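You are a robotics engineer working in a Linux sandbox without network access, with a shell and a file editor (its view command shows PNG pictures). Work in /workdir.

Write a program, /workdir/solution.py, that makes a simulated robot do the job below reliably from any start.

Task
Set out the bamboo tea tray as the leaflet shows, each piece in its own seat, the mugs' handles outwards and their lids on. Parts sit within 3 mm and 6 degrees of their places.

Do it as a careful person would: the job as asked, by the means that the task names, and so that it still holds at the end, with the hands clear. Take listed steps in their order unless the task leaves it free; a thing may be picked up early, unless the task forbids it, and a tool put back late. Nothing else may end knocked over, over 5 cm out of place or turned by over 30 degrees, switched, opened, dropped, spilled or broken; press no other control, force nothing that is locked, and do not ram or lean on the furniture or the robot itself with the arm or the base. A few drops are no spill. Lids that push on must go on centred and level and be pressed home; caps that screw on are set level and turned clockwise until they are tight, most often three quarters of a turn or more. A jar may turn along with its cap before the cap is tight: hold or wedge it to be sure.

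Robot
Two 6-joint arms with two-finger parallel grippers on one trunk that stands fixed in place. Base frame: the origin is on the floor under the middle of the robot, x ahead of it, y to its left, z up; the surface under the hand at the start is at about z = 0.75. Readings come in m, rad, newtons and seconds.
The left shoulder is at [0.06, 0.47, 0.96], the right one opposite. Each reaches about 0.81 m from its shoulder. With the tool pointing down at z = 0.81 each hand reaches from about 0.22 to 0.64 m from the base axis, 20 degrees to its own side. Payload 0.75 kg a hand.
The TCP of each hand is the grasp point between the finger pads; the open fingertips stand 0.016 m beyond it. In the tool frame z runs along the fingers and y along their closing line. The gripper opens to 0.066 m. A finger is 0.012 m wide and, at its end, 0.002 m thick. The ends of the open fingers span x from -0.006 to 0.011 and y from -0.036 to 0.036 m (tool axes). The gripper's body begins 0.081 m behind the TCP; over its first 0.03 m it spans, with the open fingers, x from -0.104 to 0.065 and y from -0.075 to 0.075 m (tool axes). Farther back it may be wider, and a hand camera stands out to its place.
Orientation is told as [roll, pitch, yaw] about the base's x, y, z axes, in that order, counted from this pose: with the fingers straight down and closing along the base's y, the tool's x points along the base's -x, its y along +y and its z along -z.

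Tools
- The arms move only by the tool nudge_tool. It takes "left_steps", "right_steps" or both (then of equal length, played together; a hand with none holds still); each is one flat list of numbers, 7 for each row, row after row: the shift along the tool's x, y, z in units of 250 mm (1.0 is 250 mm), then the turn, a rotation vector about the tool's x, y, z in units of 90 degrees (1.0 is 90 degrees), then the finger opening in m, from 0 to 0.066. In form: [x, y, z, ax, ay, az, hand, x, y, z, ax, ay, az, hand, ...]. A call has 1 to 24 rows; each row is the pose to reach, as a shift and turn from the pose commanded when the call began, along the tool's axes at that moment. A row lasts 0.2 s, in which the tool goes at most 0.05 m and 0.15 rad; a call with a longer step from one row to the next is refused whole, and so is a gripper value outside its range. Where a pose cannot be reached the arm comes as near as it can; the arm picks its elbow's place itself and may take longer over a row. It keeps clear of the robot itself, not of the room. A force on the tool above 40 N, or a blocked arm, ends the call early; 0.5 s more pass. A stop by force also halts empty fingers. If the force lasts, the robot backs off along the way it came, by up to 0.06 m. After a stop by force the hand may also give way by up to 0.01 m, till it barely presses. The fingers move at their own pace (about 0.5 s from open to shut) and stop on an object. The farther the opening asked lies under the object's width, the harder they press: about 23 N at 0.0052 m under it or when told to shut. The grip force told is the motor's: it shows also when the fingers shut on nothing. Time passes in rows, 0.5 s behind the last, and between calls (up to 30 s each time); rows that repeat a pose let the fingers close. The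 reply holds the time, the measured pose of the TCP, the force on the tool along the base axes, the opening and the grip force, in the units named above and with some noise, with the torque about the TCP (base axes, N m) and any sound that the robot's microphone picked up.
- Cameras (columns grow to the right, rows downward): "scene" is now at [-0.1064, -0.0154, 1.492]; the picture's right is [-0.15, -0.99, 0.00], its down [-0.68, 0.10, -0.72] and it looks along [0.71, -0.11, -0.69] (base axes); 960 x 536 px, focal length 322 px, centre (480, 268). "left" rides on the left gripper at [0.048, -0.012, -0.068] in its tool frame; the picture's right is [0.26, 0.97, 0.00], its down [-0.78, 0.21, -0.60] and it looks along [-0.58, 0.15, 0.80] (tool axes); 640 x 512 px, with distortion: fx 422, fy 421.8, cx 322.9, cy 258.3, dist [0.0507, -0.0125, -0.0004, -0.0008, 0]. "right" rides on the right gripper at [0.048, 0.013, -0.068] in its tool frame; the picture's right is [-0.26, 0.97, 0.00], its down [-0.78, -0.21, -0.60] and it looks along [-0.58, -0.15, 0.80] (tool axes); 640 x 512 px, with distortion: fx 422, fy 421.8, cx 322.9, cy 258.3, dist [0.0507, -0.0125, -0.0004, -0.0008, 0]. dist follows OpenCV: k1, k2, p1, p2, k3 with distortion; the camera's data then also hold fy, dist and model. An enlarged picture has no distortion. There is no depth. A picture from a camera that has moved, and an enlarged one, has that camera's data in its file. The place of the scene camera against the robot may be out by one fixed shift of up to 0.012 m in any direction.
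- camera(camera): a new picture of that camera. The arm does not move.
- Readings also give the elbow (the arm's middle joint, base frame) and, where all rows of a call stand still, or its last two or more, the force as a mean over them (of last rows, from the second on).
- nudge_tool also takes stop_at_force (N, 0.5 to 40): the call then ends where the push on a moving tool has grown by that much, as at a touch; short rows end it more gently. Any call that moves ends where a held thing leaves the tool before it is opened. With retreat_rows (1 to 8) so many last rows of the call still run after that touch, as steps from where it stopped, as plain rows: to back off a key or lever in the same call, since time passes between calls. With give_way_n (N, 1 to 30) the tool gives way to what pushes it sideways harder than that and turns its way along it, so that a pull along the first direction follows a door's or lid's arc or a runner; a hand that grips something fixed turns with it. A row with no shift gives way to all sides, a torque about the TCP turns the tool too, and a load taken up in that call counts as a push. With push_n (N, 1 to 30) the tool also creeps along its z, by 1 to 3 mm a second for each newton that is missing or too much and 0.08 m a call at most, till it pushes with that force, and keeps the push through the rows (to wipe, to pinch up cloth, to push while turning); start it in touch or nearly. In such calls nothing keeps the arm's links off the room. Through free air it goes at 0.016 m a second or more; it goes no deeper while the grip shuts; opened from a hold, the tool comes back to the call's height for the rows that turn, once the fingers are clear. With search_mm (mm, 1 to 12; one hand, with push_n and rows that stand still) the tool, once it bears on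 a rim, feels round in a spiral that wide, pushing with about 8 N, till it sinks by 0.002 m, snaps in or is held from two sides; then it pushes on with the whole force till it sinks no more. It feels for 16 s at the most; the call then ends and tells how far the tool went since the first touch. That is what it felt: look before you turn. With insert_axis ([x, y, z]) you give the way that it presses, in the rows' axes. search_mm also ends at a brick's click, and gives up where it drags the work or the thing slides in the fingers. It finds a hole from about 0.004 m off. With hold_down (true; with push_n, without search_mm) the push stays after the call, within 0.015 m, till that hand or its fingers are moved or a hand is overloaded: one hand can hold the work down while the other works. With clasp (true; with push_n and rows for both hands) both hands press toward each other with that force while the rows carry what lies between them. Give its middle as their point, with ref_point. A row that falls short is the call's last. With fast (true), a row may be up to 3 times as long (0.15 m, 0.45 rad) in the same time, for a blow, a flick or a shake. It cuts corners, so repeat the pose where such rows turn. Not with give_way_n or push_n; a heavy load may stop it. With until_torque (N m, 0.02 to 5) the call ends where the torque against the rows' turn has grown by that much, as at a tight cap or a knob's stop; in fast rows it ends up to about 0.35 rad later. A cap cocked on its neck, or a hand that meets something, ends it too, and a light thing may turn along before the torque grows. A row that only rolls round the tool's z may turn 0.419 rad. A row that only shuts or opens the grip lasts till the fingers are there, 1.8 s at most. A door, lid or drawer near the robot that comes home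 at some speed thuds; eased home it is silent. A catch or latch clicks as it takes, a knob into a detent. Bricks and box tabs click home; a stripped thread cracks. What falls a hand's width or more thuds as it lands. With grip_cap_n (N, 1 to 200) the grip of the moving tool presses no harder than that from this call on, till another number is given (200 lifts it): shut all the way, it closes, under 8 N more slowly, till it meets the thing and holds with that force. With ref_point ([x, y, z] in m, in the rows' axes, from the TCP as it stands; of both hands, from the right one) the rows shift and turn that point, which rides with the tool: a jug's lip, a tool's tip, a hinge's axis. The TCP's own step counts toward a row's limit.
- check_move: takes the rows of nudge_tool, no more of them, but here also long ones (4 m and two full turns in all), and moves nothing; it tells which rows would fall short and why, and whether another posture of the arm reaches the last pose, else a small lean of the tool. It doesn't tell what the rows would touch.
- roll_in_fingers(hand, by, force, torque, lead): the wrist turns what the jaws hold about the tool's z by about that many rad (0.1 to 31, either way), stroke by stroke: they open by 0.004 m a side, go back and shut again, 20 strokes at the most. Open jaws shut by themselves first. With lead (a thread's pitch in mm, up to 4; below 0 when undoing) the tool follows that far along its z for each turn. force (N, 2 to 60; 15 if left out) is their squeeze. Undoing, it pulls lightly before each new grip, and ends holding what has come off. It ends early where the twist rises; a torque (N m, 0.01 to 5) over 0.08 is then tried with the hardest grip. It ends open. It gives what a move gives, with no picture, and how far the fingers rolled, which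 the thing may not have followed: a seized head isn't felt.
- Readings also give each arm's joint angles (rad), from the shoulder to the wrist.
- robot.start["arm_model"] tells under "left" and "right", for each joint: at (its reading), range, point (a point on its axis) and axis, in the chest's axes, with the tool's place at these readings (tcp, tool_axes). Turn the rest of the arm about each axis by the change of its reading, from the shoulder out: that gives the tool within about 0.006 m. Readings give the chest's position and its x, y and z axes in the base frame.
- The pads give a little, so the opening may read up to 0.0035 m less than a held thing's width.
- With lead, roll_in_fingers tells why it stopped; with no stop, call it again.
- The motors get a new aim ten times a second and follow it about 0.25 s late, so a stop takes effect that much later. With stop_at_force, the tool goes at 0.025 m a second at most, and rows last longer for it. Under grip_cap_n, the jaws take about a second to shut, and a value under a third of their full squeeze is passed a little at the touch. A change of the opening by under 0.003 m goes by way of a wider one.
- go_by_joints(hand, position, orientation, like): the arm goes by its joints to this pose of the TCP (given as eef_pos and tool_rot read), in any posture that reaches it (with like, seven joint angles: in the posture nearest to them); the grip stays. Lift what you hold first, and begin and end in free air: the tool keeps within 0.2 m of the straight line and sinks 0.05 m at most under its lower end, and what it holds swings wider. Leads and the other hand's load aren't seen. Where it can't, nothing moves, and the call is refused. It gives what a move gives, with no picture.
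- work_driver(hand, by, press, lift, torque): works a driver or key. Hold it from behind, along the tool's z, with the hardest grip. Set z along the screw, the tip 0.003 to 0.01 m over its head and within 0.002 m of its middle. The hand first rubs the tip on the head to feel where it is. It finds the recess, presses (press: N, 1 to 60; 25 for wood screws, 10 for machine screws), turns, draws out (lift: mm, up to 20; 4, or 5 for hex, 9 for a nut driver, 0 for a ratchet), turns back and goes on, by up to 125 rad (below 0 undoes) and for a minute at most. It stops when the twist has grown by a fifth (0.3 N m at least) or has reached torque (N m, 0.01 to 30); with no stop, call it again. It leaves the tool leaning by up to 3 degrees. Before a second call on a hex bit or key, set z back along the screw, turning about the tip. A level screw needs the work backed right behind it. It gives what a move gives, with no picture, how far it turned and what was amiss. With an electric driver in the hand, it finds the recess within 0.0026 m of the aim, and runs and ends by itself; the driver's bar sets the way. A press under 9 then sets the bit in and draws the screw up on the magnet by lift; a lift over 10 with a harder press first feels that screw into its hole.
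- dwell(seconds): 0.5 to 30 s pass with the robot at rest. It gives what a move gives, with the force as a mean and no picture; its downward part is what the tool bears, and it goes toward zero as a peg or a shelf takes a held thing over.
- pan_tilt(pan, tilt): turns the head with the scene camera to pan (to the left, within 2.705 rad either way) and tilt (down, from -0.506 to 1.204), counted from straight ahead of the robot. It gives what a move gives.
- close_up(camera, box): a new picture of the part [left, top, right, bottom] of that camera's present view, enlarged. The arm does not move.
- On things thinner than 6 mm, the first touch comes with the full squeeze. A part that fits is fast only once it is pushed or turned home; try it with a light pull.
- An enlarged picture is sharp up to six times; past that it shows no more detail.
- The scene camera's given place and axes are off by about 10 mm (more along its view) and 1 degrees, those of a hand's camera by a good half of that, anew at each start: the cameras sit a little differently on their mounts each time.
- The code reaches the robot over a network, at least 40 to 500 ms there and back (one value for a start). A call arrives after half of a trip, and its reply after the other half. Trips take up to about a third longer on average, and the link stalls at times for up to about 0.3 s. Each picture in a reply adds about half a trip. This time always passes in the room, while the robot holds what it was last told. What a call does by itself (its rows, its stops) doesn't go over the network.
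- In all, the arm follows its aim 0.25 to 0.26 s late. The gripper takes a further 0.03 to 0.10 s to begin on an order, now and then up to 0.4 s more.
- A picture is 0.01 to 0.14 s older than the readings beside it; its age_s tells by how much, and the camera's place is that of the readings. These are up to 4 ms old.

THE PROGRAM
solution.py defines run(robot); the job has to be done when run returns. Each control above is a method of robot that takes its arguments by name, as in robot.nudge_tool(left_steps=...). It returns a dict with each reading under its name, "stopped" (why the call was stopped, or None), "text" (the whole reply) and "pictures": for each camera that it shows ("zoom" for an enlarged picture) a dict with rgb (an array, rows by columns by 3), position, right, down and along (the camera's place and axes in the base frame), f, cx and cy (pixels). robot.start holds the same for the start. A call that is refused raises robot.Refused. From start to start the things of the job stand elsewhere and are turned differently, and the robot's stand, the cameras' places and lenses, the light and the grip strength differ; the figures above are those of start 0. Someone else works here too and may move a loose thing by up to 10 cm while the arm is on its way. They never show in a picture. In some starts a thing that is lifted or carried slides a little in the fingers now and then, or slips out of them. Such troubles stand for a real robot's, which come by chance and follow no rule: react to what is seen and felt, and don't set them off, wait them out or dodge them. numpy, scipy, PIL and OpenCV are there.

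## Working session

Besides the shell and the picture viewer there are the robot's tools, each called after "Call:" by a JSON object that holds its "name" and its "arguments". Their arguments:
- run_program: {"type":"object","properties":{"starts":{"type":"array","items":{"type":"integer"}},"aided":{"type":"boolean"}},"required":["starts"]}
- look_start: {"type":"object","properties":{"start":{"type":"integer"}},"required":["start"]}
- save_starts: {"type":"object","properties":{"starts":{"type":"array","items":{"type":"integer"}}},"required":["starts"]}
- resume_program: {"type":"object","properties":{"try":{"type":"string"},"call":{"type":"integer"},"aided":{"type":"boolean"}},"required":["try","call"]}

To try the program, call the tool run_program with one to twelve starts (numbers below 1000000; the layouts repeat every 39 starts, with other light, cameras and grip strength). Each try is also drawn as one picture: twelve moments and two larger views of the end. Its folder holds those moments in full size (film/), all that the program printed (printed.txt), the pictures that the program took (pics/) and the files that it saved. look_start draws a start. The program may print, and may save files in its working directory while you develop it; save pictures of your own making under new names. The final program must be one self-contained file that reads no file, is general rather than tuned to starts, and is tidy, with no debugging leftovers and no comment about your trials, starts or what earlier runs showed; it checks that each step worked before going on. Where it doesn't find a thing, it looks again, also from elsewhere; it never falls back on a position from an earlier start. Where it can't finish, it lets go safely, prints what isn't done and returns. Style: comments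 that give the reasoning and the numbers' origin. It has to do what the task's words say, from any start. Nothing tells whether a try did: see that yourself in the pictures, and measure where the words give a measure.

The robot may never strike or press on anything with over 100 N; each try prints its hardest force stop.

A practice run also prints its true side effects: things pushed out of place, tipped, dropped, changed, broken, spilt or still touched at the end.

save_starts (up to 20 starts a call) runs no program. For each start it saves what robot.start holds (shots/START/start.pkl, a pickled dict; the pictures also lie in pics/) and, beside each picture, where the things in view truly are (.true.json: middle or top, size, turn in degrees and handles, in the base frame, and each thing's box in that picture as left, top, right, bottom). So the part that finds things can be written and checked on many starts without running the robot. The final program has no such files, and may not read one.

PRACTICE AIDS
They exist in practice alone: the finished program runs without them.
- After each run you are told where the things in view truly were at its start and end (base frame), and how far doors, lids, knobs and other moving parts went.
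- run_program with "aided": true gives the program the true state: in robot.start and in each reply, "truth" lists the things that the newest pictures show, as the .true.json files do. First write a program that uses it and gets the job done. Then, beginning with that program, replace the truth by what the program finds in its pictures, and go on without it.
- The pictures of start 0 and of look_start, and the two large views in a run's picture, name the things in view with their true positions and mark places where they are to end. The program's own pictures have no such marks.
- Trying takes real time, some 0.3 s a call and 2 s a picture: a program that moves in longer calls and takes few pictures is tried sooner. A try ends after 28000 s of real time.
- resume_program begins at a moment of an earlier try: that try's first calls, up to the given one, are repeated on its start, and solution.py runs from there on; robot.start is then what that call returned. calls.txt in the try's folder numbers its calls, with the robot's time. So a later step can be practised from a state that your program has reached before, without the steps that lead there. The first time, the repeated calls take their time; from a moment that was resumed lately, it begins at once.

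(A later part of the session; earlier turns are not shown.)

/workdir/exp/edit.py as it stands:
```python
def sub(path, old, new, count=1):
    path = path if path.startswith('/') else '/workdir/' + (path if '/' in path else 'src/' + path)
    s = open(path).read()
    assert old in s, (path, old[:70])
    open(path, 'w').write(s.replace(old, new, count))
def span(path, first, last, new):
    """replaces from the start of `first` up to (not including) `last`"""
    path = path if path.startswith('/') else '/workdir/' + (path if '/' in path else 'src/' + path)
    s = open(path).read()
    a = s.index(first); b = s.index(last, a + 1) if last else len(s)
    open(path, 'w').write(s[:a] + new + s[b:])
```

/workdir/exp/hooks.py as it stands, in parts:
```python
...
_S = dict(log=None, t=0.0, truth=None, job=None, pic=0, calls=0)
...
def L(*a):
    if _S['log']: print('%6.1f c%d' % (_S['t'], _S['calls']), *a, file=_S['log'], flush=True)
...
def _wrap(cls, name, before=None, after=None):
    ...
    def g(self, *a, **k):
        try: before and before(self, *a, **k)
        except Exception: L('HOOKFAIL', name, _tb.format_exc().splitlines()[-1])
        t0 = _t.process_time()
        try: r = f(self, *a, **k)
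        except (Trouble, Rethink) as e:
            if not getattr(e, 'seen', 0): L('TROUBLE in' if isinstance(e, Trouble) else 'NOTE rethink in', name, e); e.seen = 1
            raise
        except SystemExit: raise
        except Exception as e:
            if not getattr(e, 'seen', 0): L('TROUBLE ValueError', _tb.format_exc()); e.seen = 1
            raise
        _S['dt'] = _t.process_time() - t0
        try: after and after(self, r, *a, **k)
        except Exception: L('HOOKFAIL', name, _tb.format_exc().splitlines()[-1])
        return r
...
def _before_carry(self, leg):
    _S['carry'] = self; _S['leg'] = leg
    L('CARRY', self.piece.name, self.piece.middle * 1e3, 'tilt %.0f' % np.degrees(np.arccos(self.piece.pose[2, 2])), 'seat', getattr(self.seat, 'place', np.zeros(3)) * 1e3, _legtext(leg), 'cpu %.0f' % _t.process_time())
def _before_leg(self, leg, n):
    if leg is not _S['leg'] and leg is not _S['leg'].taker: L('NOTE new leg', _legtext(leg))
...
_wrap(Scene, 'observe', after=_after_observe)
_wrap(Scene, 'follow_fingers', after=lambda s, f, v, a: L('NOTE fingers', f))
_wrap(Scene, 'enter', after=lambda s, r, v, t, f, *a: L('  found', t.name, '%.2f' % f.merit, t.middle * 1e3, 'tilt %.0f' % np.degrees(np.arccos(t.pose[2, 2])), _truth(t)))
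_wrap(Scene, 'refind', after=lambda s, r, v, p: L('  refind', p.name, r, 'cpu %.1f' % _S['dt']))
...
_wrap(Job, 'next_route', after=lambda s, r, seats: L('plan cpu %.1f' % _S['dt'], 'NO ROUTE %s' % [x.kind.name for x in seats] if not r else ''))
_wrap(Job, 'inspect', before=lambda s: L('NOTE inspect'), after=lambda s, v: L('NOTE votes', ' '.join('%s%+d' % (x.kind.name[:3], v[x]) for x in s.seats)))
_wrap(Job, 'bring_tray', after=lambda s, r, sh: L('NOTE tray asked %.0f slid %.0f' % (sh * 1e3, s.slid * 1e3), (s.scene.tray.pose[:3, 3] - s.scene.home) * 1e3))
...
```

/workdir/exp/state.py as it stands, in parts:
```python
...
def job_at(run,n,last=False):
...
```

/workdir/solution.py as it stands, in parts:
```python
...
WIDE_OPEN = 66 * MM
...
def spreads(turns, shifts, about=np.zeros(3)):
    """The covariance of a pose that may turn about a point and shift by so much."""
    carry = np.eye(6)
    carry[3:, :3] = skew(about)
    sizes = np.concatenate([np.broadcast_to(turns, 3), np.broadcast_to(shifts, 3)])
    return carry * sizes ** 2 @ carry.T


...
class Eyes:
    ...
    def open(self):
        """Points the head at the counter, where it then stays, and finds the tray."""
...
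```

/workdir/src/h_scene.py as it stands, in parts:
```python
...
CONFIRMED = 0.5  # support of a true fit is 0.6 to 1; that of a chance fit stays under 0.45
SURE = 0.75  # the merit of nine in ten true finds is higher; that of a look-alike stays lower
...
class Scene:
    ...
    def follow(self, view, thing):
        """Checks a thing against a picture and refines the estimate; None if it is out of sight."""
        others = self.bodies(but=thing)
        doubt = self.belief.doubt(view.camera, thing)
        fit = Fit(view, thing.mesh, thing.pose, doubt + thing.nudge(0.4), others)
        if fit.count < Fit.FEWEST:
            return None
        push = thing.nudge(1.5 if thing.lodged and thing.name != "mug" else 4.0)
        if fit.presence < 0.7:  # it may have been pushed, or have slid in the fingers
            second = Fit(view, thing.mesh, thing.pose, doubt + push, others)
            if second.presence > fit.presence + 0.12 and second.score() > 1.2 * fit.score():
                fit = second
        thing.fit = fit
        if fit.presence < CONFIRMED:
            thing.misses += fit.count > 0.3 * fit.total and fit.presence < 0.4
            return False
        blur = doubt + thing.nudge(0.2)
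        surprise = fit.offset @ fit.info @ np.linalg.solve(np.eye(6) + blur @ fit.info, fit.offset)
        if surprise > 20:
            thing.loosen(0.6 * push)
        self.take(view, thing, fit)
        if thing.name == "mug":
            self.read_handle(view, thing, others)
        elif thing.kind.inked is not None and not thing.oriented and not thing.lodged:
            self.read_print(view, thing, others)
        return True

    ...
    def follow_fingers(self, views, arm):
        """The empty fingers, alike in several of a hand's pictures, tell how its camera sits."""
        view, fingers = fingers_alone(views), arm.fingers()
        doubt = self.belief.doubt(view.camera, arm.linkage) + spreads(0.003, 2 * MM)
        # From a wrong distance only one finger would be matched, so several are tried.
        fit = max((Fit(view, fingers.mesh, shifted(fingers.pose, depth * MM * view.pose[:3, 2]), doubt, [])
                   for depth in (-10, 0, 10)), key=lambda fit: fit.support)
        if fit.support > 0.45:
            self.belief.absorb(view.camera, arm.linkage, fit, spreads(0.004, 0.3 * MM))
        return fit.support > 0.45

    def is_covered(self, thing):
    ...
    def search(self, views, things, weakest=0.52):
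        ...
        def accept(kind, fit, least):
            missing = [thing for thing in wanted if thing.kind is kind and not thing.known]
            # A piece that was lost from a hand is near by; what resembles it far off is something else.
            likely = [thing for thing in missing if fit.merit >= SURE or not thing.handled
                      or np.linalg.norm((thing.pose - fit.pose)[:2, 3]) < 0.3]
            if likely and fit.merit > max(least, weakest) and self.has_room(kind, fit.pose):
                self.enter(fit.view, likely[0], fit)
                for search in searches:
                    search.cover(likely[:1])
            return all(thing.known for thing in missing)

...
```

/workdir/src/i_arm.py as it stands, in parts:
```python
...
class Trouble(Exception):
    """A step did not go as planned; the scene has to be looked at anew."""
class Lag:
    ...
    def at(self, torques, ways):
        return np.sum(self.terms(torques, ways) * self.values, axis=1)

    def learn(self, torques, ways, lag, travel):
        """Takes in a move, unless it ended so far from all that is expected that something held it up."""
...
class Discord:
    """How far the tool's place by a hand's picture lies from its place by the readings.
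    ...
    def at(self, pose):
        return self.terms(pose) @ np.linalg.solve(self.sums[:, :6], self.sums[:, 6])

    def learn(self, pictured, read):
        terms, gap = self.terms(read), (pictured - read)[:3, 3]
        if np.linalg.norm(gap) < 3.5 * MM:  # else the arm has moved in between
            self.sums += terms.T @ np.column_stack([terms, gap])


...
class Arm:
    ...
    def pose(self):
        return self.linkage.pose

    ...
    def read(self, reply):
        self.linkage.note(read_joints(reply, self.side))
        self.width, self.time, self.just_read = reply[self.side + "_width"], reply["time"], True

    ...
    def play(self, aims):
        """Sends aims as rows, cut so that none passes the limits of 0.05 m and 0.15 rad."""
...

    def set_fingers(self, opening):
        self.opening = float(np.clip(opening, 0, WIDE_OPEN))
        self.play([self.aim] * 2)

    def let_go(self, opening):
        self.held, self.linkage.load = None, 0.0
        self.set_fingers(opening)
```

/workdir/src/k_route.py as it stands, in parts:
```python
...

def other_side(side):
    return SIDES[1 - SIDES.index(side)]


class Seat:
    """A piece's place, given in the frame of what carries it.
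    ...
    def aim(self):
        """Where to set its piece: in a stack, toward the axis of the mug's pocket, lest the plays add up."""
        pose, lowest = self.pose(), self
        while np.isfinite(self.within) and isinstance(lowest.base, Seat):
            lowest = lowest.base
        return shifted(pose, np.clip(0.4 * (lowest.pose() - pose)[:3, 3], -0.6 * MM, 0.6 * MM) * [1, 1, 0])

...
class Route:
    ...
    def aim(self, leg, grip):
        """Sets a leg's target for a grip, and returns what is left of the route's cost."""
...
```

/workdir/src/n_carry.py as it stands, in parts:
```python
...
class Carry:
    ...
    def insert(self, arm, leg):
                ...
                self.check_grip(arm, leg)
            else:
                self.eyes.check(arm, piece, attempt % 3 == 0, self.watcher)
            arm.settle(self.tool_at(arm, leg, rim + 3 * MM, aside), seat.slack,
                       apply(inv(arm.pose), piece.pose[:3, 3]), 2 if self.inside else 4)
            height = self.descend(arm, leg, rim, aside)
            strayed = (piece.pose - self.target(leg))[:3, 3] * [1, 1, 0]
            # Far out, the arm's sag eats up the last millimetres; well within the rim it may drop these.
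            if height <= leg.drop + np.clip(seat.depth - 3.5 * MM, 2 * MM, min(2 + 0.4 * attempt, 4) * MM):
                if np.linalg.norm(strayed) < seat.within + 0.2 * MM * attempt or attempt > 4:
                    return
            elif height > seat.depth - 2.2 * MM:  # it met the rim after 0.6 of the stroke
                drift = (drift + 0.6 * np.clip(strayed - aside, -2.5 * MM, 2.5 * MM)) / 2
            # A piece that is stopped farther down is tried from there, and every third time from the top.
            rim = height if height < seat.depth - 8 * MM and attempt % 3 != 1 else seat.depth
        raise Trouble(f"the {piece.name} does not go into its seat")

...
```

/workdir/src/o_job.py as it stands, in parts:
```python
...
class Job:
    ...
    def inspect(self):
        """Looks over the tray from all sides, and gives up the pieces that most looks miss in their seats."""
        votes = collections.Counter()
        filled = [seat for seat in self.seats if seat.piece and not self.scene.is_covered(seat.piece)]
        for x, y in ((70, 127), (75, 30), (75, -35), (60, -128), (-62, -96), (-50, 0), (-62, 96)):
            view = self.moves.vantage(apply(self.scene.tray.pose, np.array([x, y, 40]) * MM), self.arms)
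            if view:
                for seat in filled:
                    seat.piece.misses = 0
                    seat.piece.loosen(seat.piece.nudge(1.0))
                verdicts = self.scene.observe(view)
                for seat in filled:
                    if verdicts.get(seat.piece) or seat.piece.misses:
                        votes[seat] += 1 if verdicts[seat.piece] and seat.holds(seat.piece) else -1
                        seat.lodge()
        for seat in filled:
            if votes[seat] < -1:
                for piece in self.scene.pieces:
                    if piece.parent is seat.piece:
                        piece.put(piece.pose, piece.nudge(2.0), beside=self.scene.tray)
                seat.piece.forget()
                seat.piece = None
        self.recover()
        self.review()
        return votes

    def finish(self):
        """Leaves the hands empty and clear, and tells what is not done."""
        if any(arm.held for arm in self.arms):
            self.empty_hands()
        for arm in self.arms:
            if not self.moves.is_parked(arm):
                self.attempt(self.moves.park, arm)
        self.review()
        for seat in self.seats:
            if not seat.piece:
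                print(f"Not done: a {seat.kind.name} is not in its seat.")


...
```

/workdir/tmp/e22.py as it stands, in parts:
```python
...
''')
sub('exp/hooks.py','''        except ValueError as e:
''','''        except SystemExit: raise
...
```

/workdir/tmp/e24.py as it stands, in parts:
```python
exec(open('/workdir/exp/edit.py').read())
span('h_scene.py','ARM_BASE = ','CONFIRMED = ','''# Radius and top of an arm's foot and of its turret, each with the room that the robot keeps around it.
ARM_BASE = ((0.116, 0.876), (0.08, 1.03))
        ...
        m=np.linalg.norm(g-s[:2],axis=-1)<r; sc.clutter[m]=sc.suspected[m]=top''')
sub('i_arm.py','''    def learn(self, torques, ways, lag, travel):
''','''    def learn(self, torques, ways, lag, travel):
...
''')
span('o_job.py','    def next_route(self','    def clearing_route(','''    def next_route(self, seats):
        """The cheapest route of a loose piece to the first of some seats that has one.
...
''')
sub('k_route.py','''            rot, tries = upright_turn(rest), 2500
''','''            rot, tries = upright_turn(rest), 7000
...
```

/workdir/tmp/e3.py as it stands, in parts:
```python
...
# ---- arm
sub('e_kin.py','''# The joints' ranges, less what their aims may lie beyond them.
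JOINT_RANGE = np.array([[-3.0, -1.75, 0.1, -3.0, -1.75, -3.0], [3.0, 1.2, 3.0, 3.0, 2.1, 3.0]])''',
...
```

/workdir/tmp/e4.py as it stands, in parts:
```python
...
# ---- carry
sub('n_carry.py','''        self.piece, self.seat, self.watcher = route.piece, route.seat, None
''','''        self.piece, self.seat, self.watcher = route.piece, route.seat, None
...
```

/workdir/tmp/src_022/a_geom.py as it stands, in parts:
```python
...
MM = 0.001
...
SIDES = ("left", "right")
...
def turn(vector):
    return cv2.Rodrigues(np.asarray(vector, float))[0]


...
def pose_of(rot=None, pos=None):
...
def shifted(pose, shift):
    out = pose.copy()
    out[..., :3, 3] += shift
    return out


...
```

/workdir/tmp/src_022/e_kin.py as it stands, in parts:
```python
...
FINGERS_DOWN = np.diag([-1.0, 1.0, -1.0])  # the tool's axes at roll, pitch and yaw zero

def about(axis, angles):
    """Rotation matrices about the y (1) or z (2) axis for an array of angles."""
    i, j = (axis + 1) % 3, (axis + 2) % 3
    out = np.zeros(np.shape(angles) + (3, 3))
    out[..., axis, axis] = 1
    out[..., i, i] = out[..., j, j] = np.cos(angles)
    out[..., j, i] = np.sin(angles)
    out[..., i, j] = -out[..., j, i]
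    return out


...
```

```bash
cd /workdir && python3 - <<'E'
exec(open('/workdir/exp/edit.py').read())
span('i_arm.py','    def set_fingers(self, opening):','    def let_go','''    def set_fingers(self, opening):
        """Shutting fingers may draw a piece out of the other hand; that stops the call, but they go on."""
        self.opening, aim = float(np.clip(opening, 0, WIDE_OPEN)), self.aim
        try:
            self.play([aim] * 2)
        except Trouble as trouble:
            if f"({other_side(self.side)} hand)" not in str(trouble):
                raise
            self.aim = aim
            self.play([aim] * 2)

''')
sub('k_route.py','''def other_side(side):
    return SIDES[1 - SIDES.index(side)]


''','')
sub('e_kin.py','def about(axis','''def other_side(side):
    return SIDES[1 - SIDES.index(side)]


def about(axis''')
sub('h_scene.py','if fit.merit >= SURE or not thing.handled','if fit.merit >= kind.usual or not thing.handled')
sub('h_scene.py','        thing.fit = fit\n','')
sub('h_scene.py','''spreads(0.004, 0.3 * MM))
        return fit.support > 0.45
''','''spreads(0.004, 0.3 * MM))
''')
sub('o_job.py','        return votes\n','')
sub('o_job.py','print(f"Not done: a {seat.kind.name} is not in its seat.")','print(f"Not done: one {seat.kind.name} is not in its seat.")')
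span('n_carry.py','''            if height <= leg.drop + np.clip(seat''','''        raise Trouble(f"the {piece.name} does not go''','''            down = height - leg.drop <= np.clip(seat.depth - 3.5 * MM, 2 * MM, min(2 + 0.4 * attempt, 4) * MM)
            if down and (np.linalg.norm(strayed) < seat.within + 0.2 * MM * attempt or attempt > 4):
                return
            if height > seat.depth - 2.2 * MM:  # it met the rim after 0.6 of the stroke
                drift = (drift + 0.6 * np.clip(strayed - aside, -2.5 * MM, 2.5 * MM)) / 2
            # A piece that is stopped farther down is tried from there, and every third time from the top.
            rim = height if height < seat.depth - 8 * MM and (down or attempt % 3 != 1) else seat.depth
''')
sub('exp/hooks.py',"after=lambda s, v: L('NOTE votes', ' '.join('%s%+d' % (x.kind.name[:3], v[x])","after=lambda s, v: L('NOTE votes', ' '.join('%s%+d' % (x.kind.name[:3], s.votes[x])")
sub('exp/hooks.py',"_wrap(Scene, 'follow_fingers', after=lambda s, f, v, a: L('NOTE fingers', f))\n","")
sub('exp/hooks.py',"    _S['carry'] = self; _S['leg'] = leg\n","    _S['carry'] = self; _S['leg'] = leg\n    L(' discord', *[np.linalg.solve(a.discord.sums[:, :6], a.discord.sums[:, 6]) * 1e3 for a in self.scene.arms])\n")
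E
cat > build.sh <<'E'
#!/bin/sh
# build.sh dev|final : joins src/*.py into solution.py (dev adds the logging hooks)
cd /workdir
if [ "$1" = final ]; then cat src/*.py > solution.py; else
  (echo "import os; os.environ.update(OMP_NUM_THREADS='1',OPENBLAS_NUM_THREADS='1')"; cat src/*.py exp/hooks.py) |
  sed 's/^        if fit.presence < CONFIRMED:/        thing.fit = fit\n&/; s/^        votes = collections.Counter()/        votes = self.votes = collections.Counter()/' > solution.py; fi
python3 -c "compile(open('/workdir/solution.py').read(),'s','exec')" && wc -l solution.py
E
./build.sh dev; grep -n "thing.fit = fit\|self.votes" solution.py; sed -n '/def insert/,/def put_down/p' src/n_carry.py; grep -n "def shifted" -A6 src/a_geom.py; (time CAL=1 python3 exp/t_plan.py 023_start122) 2>&1 | tail -12 | cut -c1-400; cat exp/sum.sh
```

```text
3685 solution.py
1567:        thing.fit = fit
3492:        votes = self.votes = collections.Counter()
    def insert(self, arm, leg):
        """Lowers the piece into its seat in short strokes, each checked by a look.

        The hand scatters by half a millimetre, about as much as the tightest seats allow.
        A stroke that a rim stops presses with a few newtons only, and is tried anew, aimed against
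        the way it drifted.  After the third the aim spirals outward, in case the estimate is off.
        A piece that comes down off the middle of a roomy seat is lifted and set anew.
        """
        seat, piece = self.seat, self.piece
        rim, height, drift = seat.depth, seat.depth, np.zeros(3)
        for attempt in range(20):
            aside = 0.3 * MM * np.sqrt(max(attempt - 2, 0)) * turn(2.4 * attempt * Z)[0] - drift
            if attempt:
                arm.glide([shifted(arm.pose, max(rim + 6 * MM - height, 0) * Z)], 1.5 * Arm.CREEP, free=False)
                self.inside = piece.lodged = rim < seat.depth
            arm.glide([self.tool_at(arm, leg, rim + 4 * MM, aside)], 1.5 * Arm.CREEP, free=not self.inside)
            if attempt % 6 == 5:
                self.check_grip(arm, leg)
            else:
                self.eyes.check(arm, piece, attempt % 3 == 0, self.watcher)
            arm.settle(self.tool_at(arm, leg, rim + 3 * MM, aside), seat.slack,
                       apply(inv(arm.pose), piece.pose[:3, 3]), 2 if self.inside else 4)
            height = self.descend(arm, leg, rim, aside)
            strayed = (piece.pose - self.target(leg))[:3, 3] * [1, 1, 0]
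            # Far out, the arm's sag eats up the last millimetres; well within the rim it may drop these.
            down = height - leg.drop <= np.clip(seat.depth - 3.5 * MM, 2 * MM, min(2 + 0.4 * attempt, 4) * MM)
            if down and (np.linalg.norm(strayed) < seat.within + 0.2 * MM * attempt or attempt > 4):
                return
            if height > seat.depth - 2.2 * MM:  # it met the rim after 0.6 of the stroke
                drift = (drift + 0.6 * np.clip(strayed - aside, -2.5 * MM, 2.5 * MM)) / 2
            # A piece that is stopped farther down is tried from there, and every third time from the top.
            rim = height if height < seat.depth - 8 * MM and (down or attempt % 3 != 1) else seat.depth
        raise Trouble(f"the {piece.name} does not go into its seat")

    def put_down(self, leg):
58:def shifted(pose, shift):
59-    out = pose.copy()
60-    out[..., :3, 3] += shift
61-    return out
62-
63-
64-def turned_about(pose, point, vector):
== 023_start122 [588. 109.]
   milk [ 536. -226.  772.] tilt 1 seat [680. -18. 756.] l pick 0/0 seat 0/0 r pick 340/445 seat 0/0
  legs 23 worst [(9.9, 'organiser'), (8.3, 'green carton'), (6.5, 'divider'), (6.0, 'divider'), (5.7, 'yellow carton')] 26s

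real	0m25.999s
user	0m25.868s
sys	0m0.272s
#!/bin/sh
# sum.sh run : one line for each carry, with the count of settles (pecks) and the troubles
awk '/CARRY|SEATED|TROUBLE|NO ROUTE|NOTE|STOPPED|REFUSED|SURVEY|END|Error/ {if(n) printf "@%dp\n", n; n=0; print} /settled/ {n++}' runs/$1/log.txt | grep -v "SEATED\|SURVEY missing \[\]\|NOTE fingers True\|hunt \[\]\|NOTE inspect" | sed -e 's/  */ /g' -e 's/\[ /[/g' -e 's/ \]/]/g' -e 's/\.[0-9]\([] ]\)/\1/g' -e 's/\.\([] ]\)/\1/g' -e 's/ seat \[[^]]*\]//' -e 's/pad\[[^]]*\] //g' -e 's/ cpu [0-9]*//' -e 's/ *[0-9]* c/c/' -e 's/CARRY //' -e 's/NOTE //' -e 's/ tilt 0//' -e 's/ seat drop 0//' -e 's/ cost / /g' -e 's/ lean / /g' -e 's/right /R/g' -e 's/left /L/g' | cut -c1-${W:-130} | awk '{k=$0; sub(/^c[0-9]* /,"",k); gsub(/[-0-9]/,"",k); if(k ~ /TROUBLE|NO ROUTE|SURVEY|hunt/ || prevT){ c[k]++; if(c[k]>2){prevT=(k ~ /TROUBLE/); sk++; next} } prevT=(k ~ /TROUBLE/); if(sk){printf " (..%d)", sk; sk=0}; if($0 ~ /^@/) printf " %s", $0; else printf "\n%s", $0} END{print ""}'
```

```bash
cd /workdir && python3 - <<'E'
exec(open('/workdir/exp/edit.py').read())
sub('exp/hooks.py',"L('TROUBLE ValueError', _tb.format_exc()); e.seen = 1","L('TROUBLE ValueError', _tb.format_exc()); e.seen = 1; _S['errs'] = _S.get('errs', 0) + 1; _S['limit'] *= _S['errs'] < 3")
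E
cat > tmp/t33.py <<'E'
exec(open('/workdir/exp/state.py').read())
np.set_printoptions(precision=2)
job=job_at('023_start61',1140)
for s in job.seats: print(s.kind.name,(s.aim()-s.pose())[:3,3]*1e3,end='; ')
T=pose_of(FINGERS_DOWN,[0.3,0,1]); b=np.array([1,0.3,0])*MM; D=Discord(T); m=-T[:3,:3].T@b
for a in (0.5,-0.7,1.2,2.5,3.1,3.1,0):
    U=pose_of(turn(a*Z)@FINGERS_DOWN,[0.3,0,1]); g=b+U[:3,:3]@m; D.learn(shifted(U,g+np.random.randn(3)*0.25*MM),U); print(a,g*1e3,D.at(U)*1e3)
E
python3 tmp/t33.py; ./build.sh dev; cp -r src tmp/src_024; rm -f STOP; cat exp/mode.py
```

```text
organiser [0. 0. 0.]; coffee stick [0. 0. 0.]; coffee stick [0. 0. 0.]; sugar stick [0. 0. 0.]; sugar stick [0. 0. 0.]; divider [0. 0. 0.]; divider [0. 0. 0.]; milk [0. 0. 0.]; milk [0. 0. 0.]; red carton [0. 0. 0.]; yellow carton [0. 0. 0.]; green carton [0. 0. 0.]; spoon [0. 0. 0.]; spoon [0. 0. 0.]; mug [0. 0. 0.]; mug [0. 0. 0.]; infuser [0.2  0.03 0.  ]; infuser [-0.03  0.34  0.  ]; lid [ 0.6  -0.05  0.  ]; lid [-0.6  -0.34  0.  ]; 0.5 [ 0.27 -0.44  0.  ] [ 0.36 -0.16  0.03]
-0.7 [0.04 0.71 0.  ] [-0.21  0.25  0.07]
1.2 [ 0.92 -0.74  0.  ] [ 0.88 -0.39  0.12]
2.5 [ 1.98 -0.06  0.  ] [1.92 0.21 0.15]
3.1 [2.01 0.56 0.  ] [2.09 0.63 0.11]
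3.1 [2.01 0.56 0.  ] [2.02 0.74 0.05]
0 [0. 0. 0.] [ 0.07 -0.04  0.01]
3685 solution.py
def mode(robot):
    _S['limit'] = 3500
    _run(robot)
```

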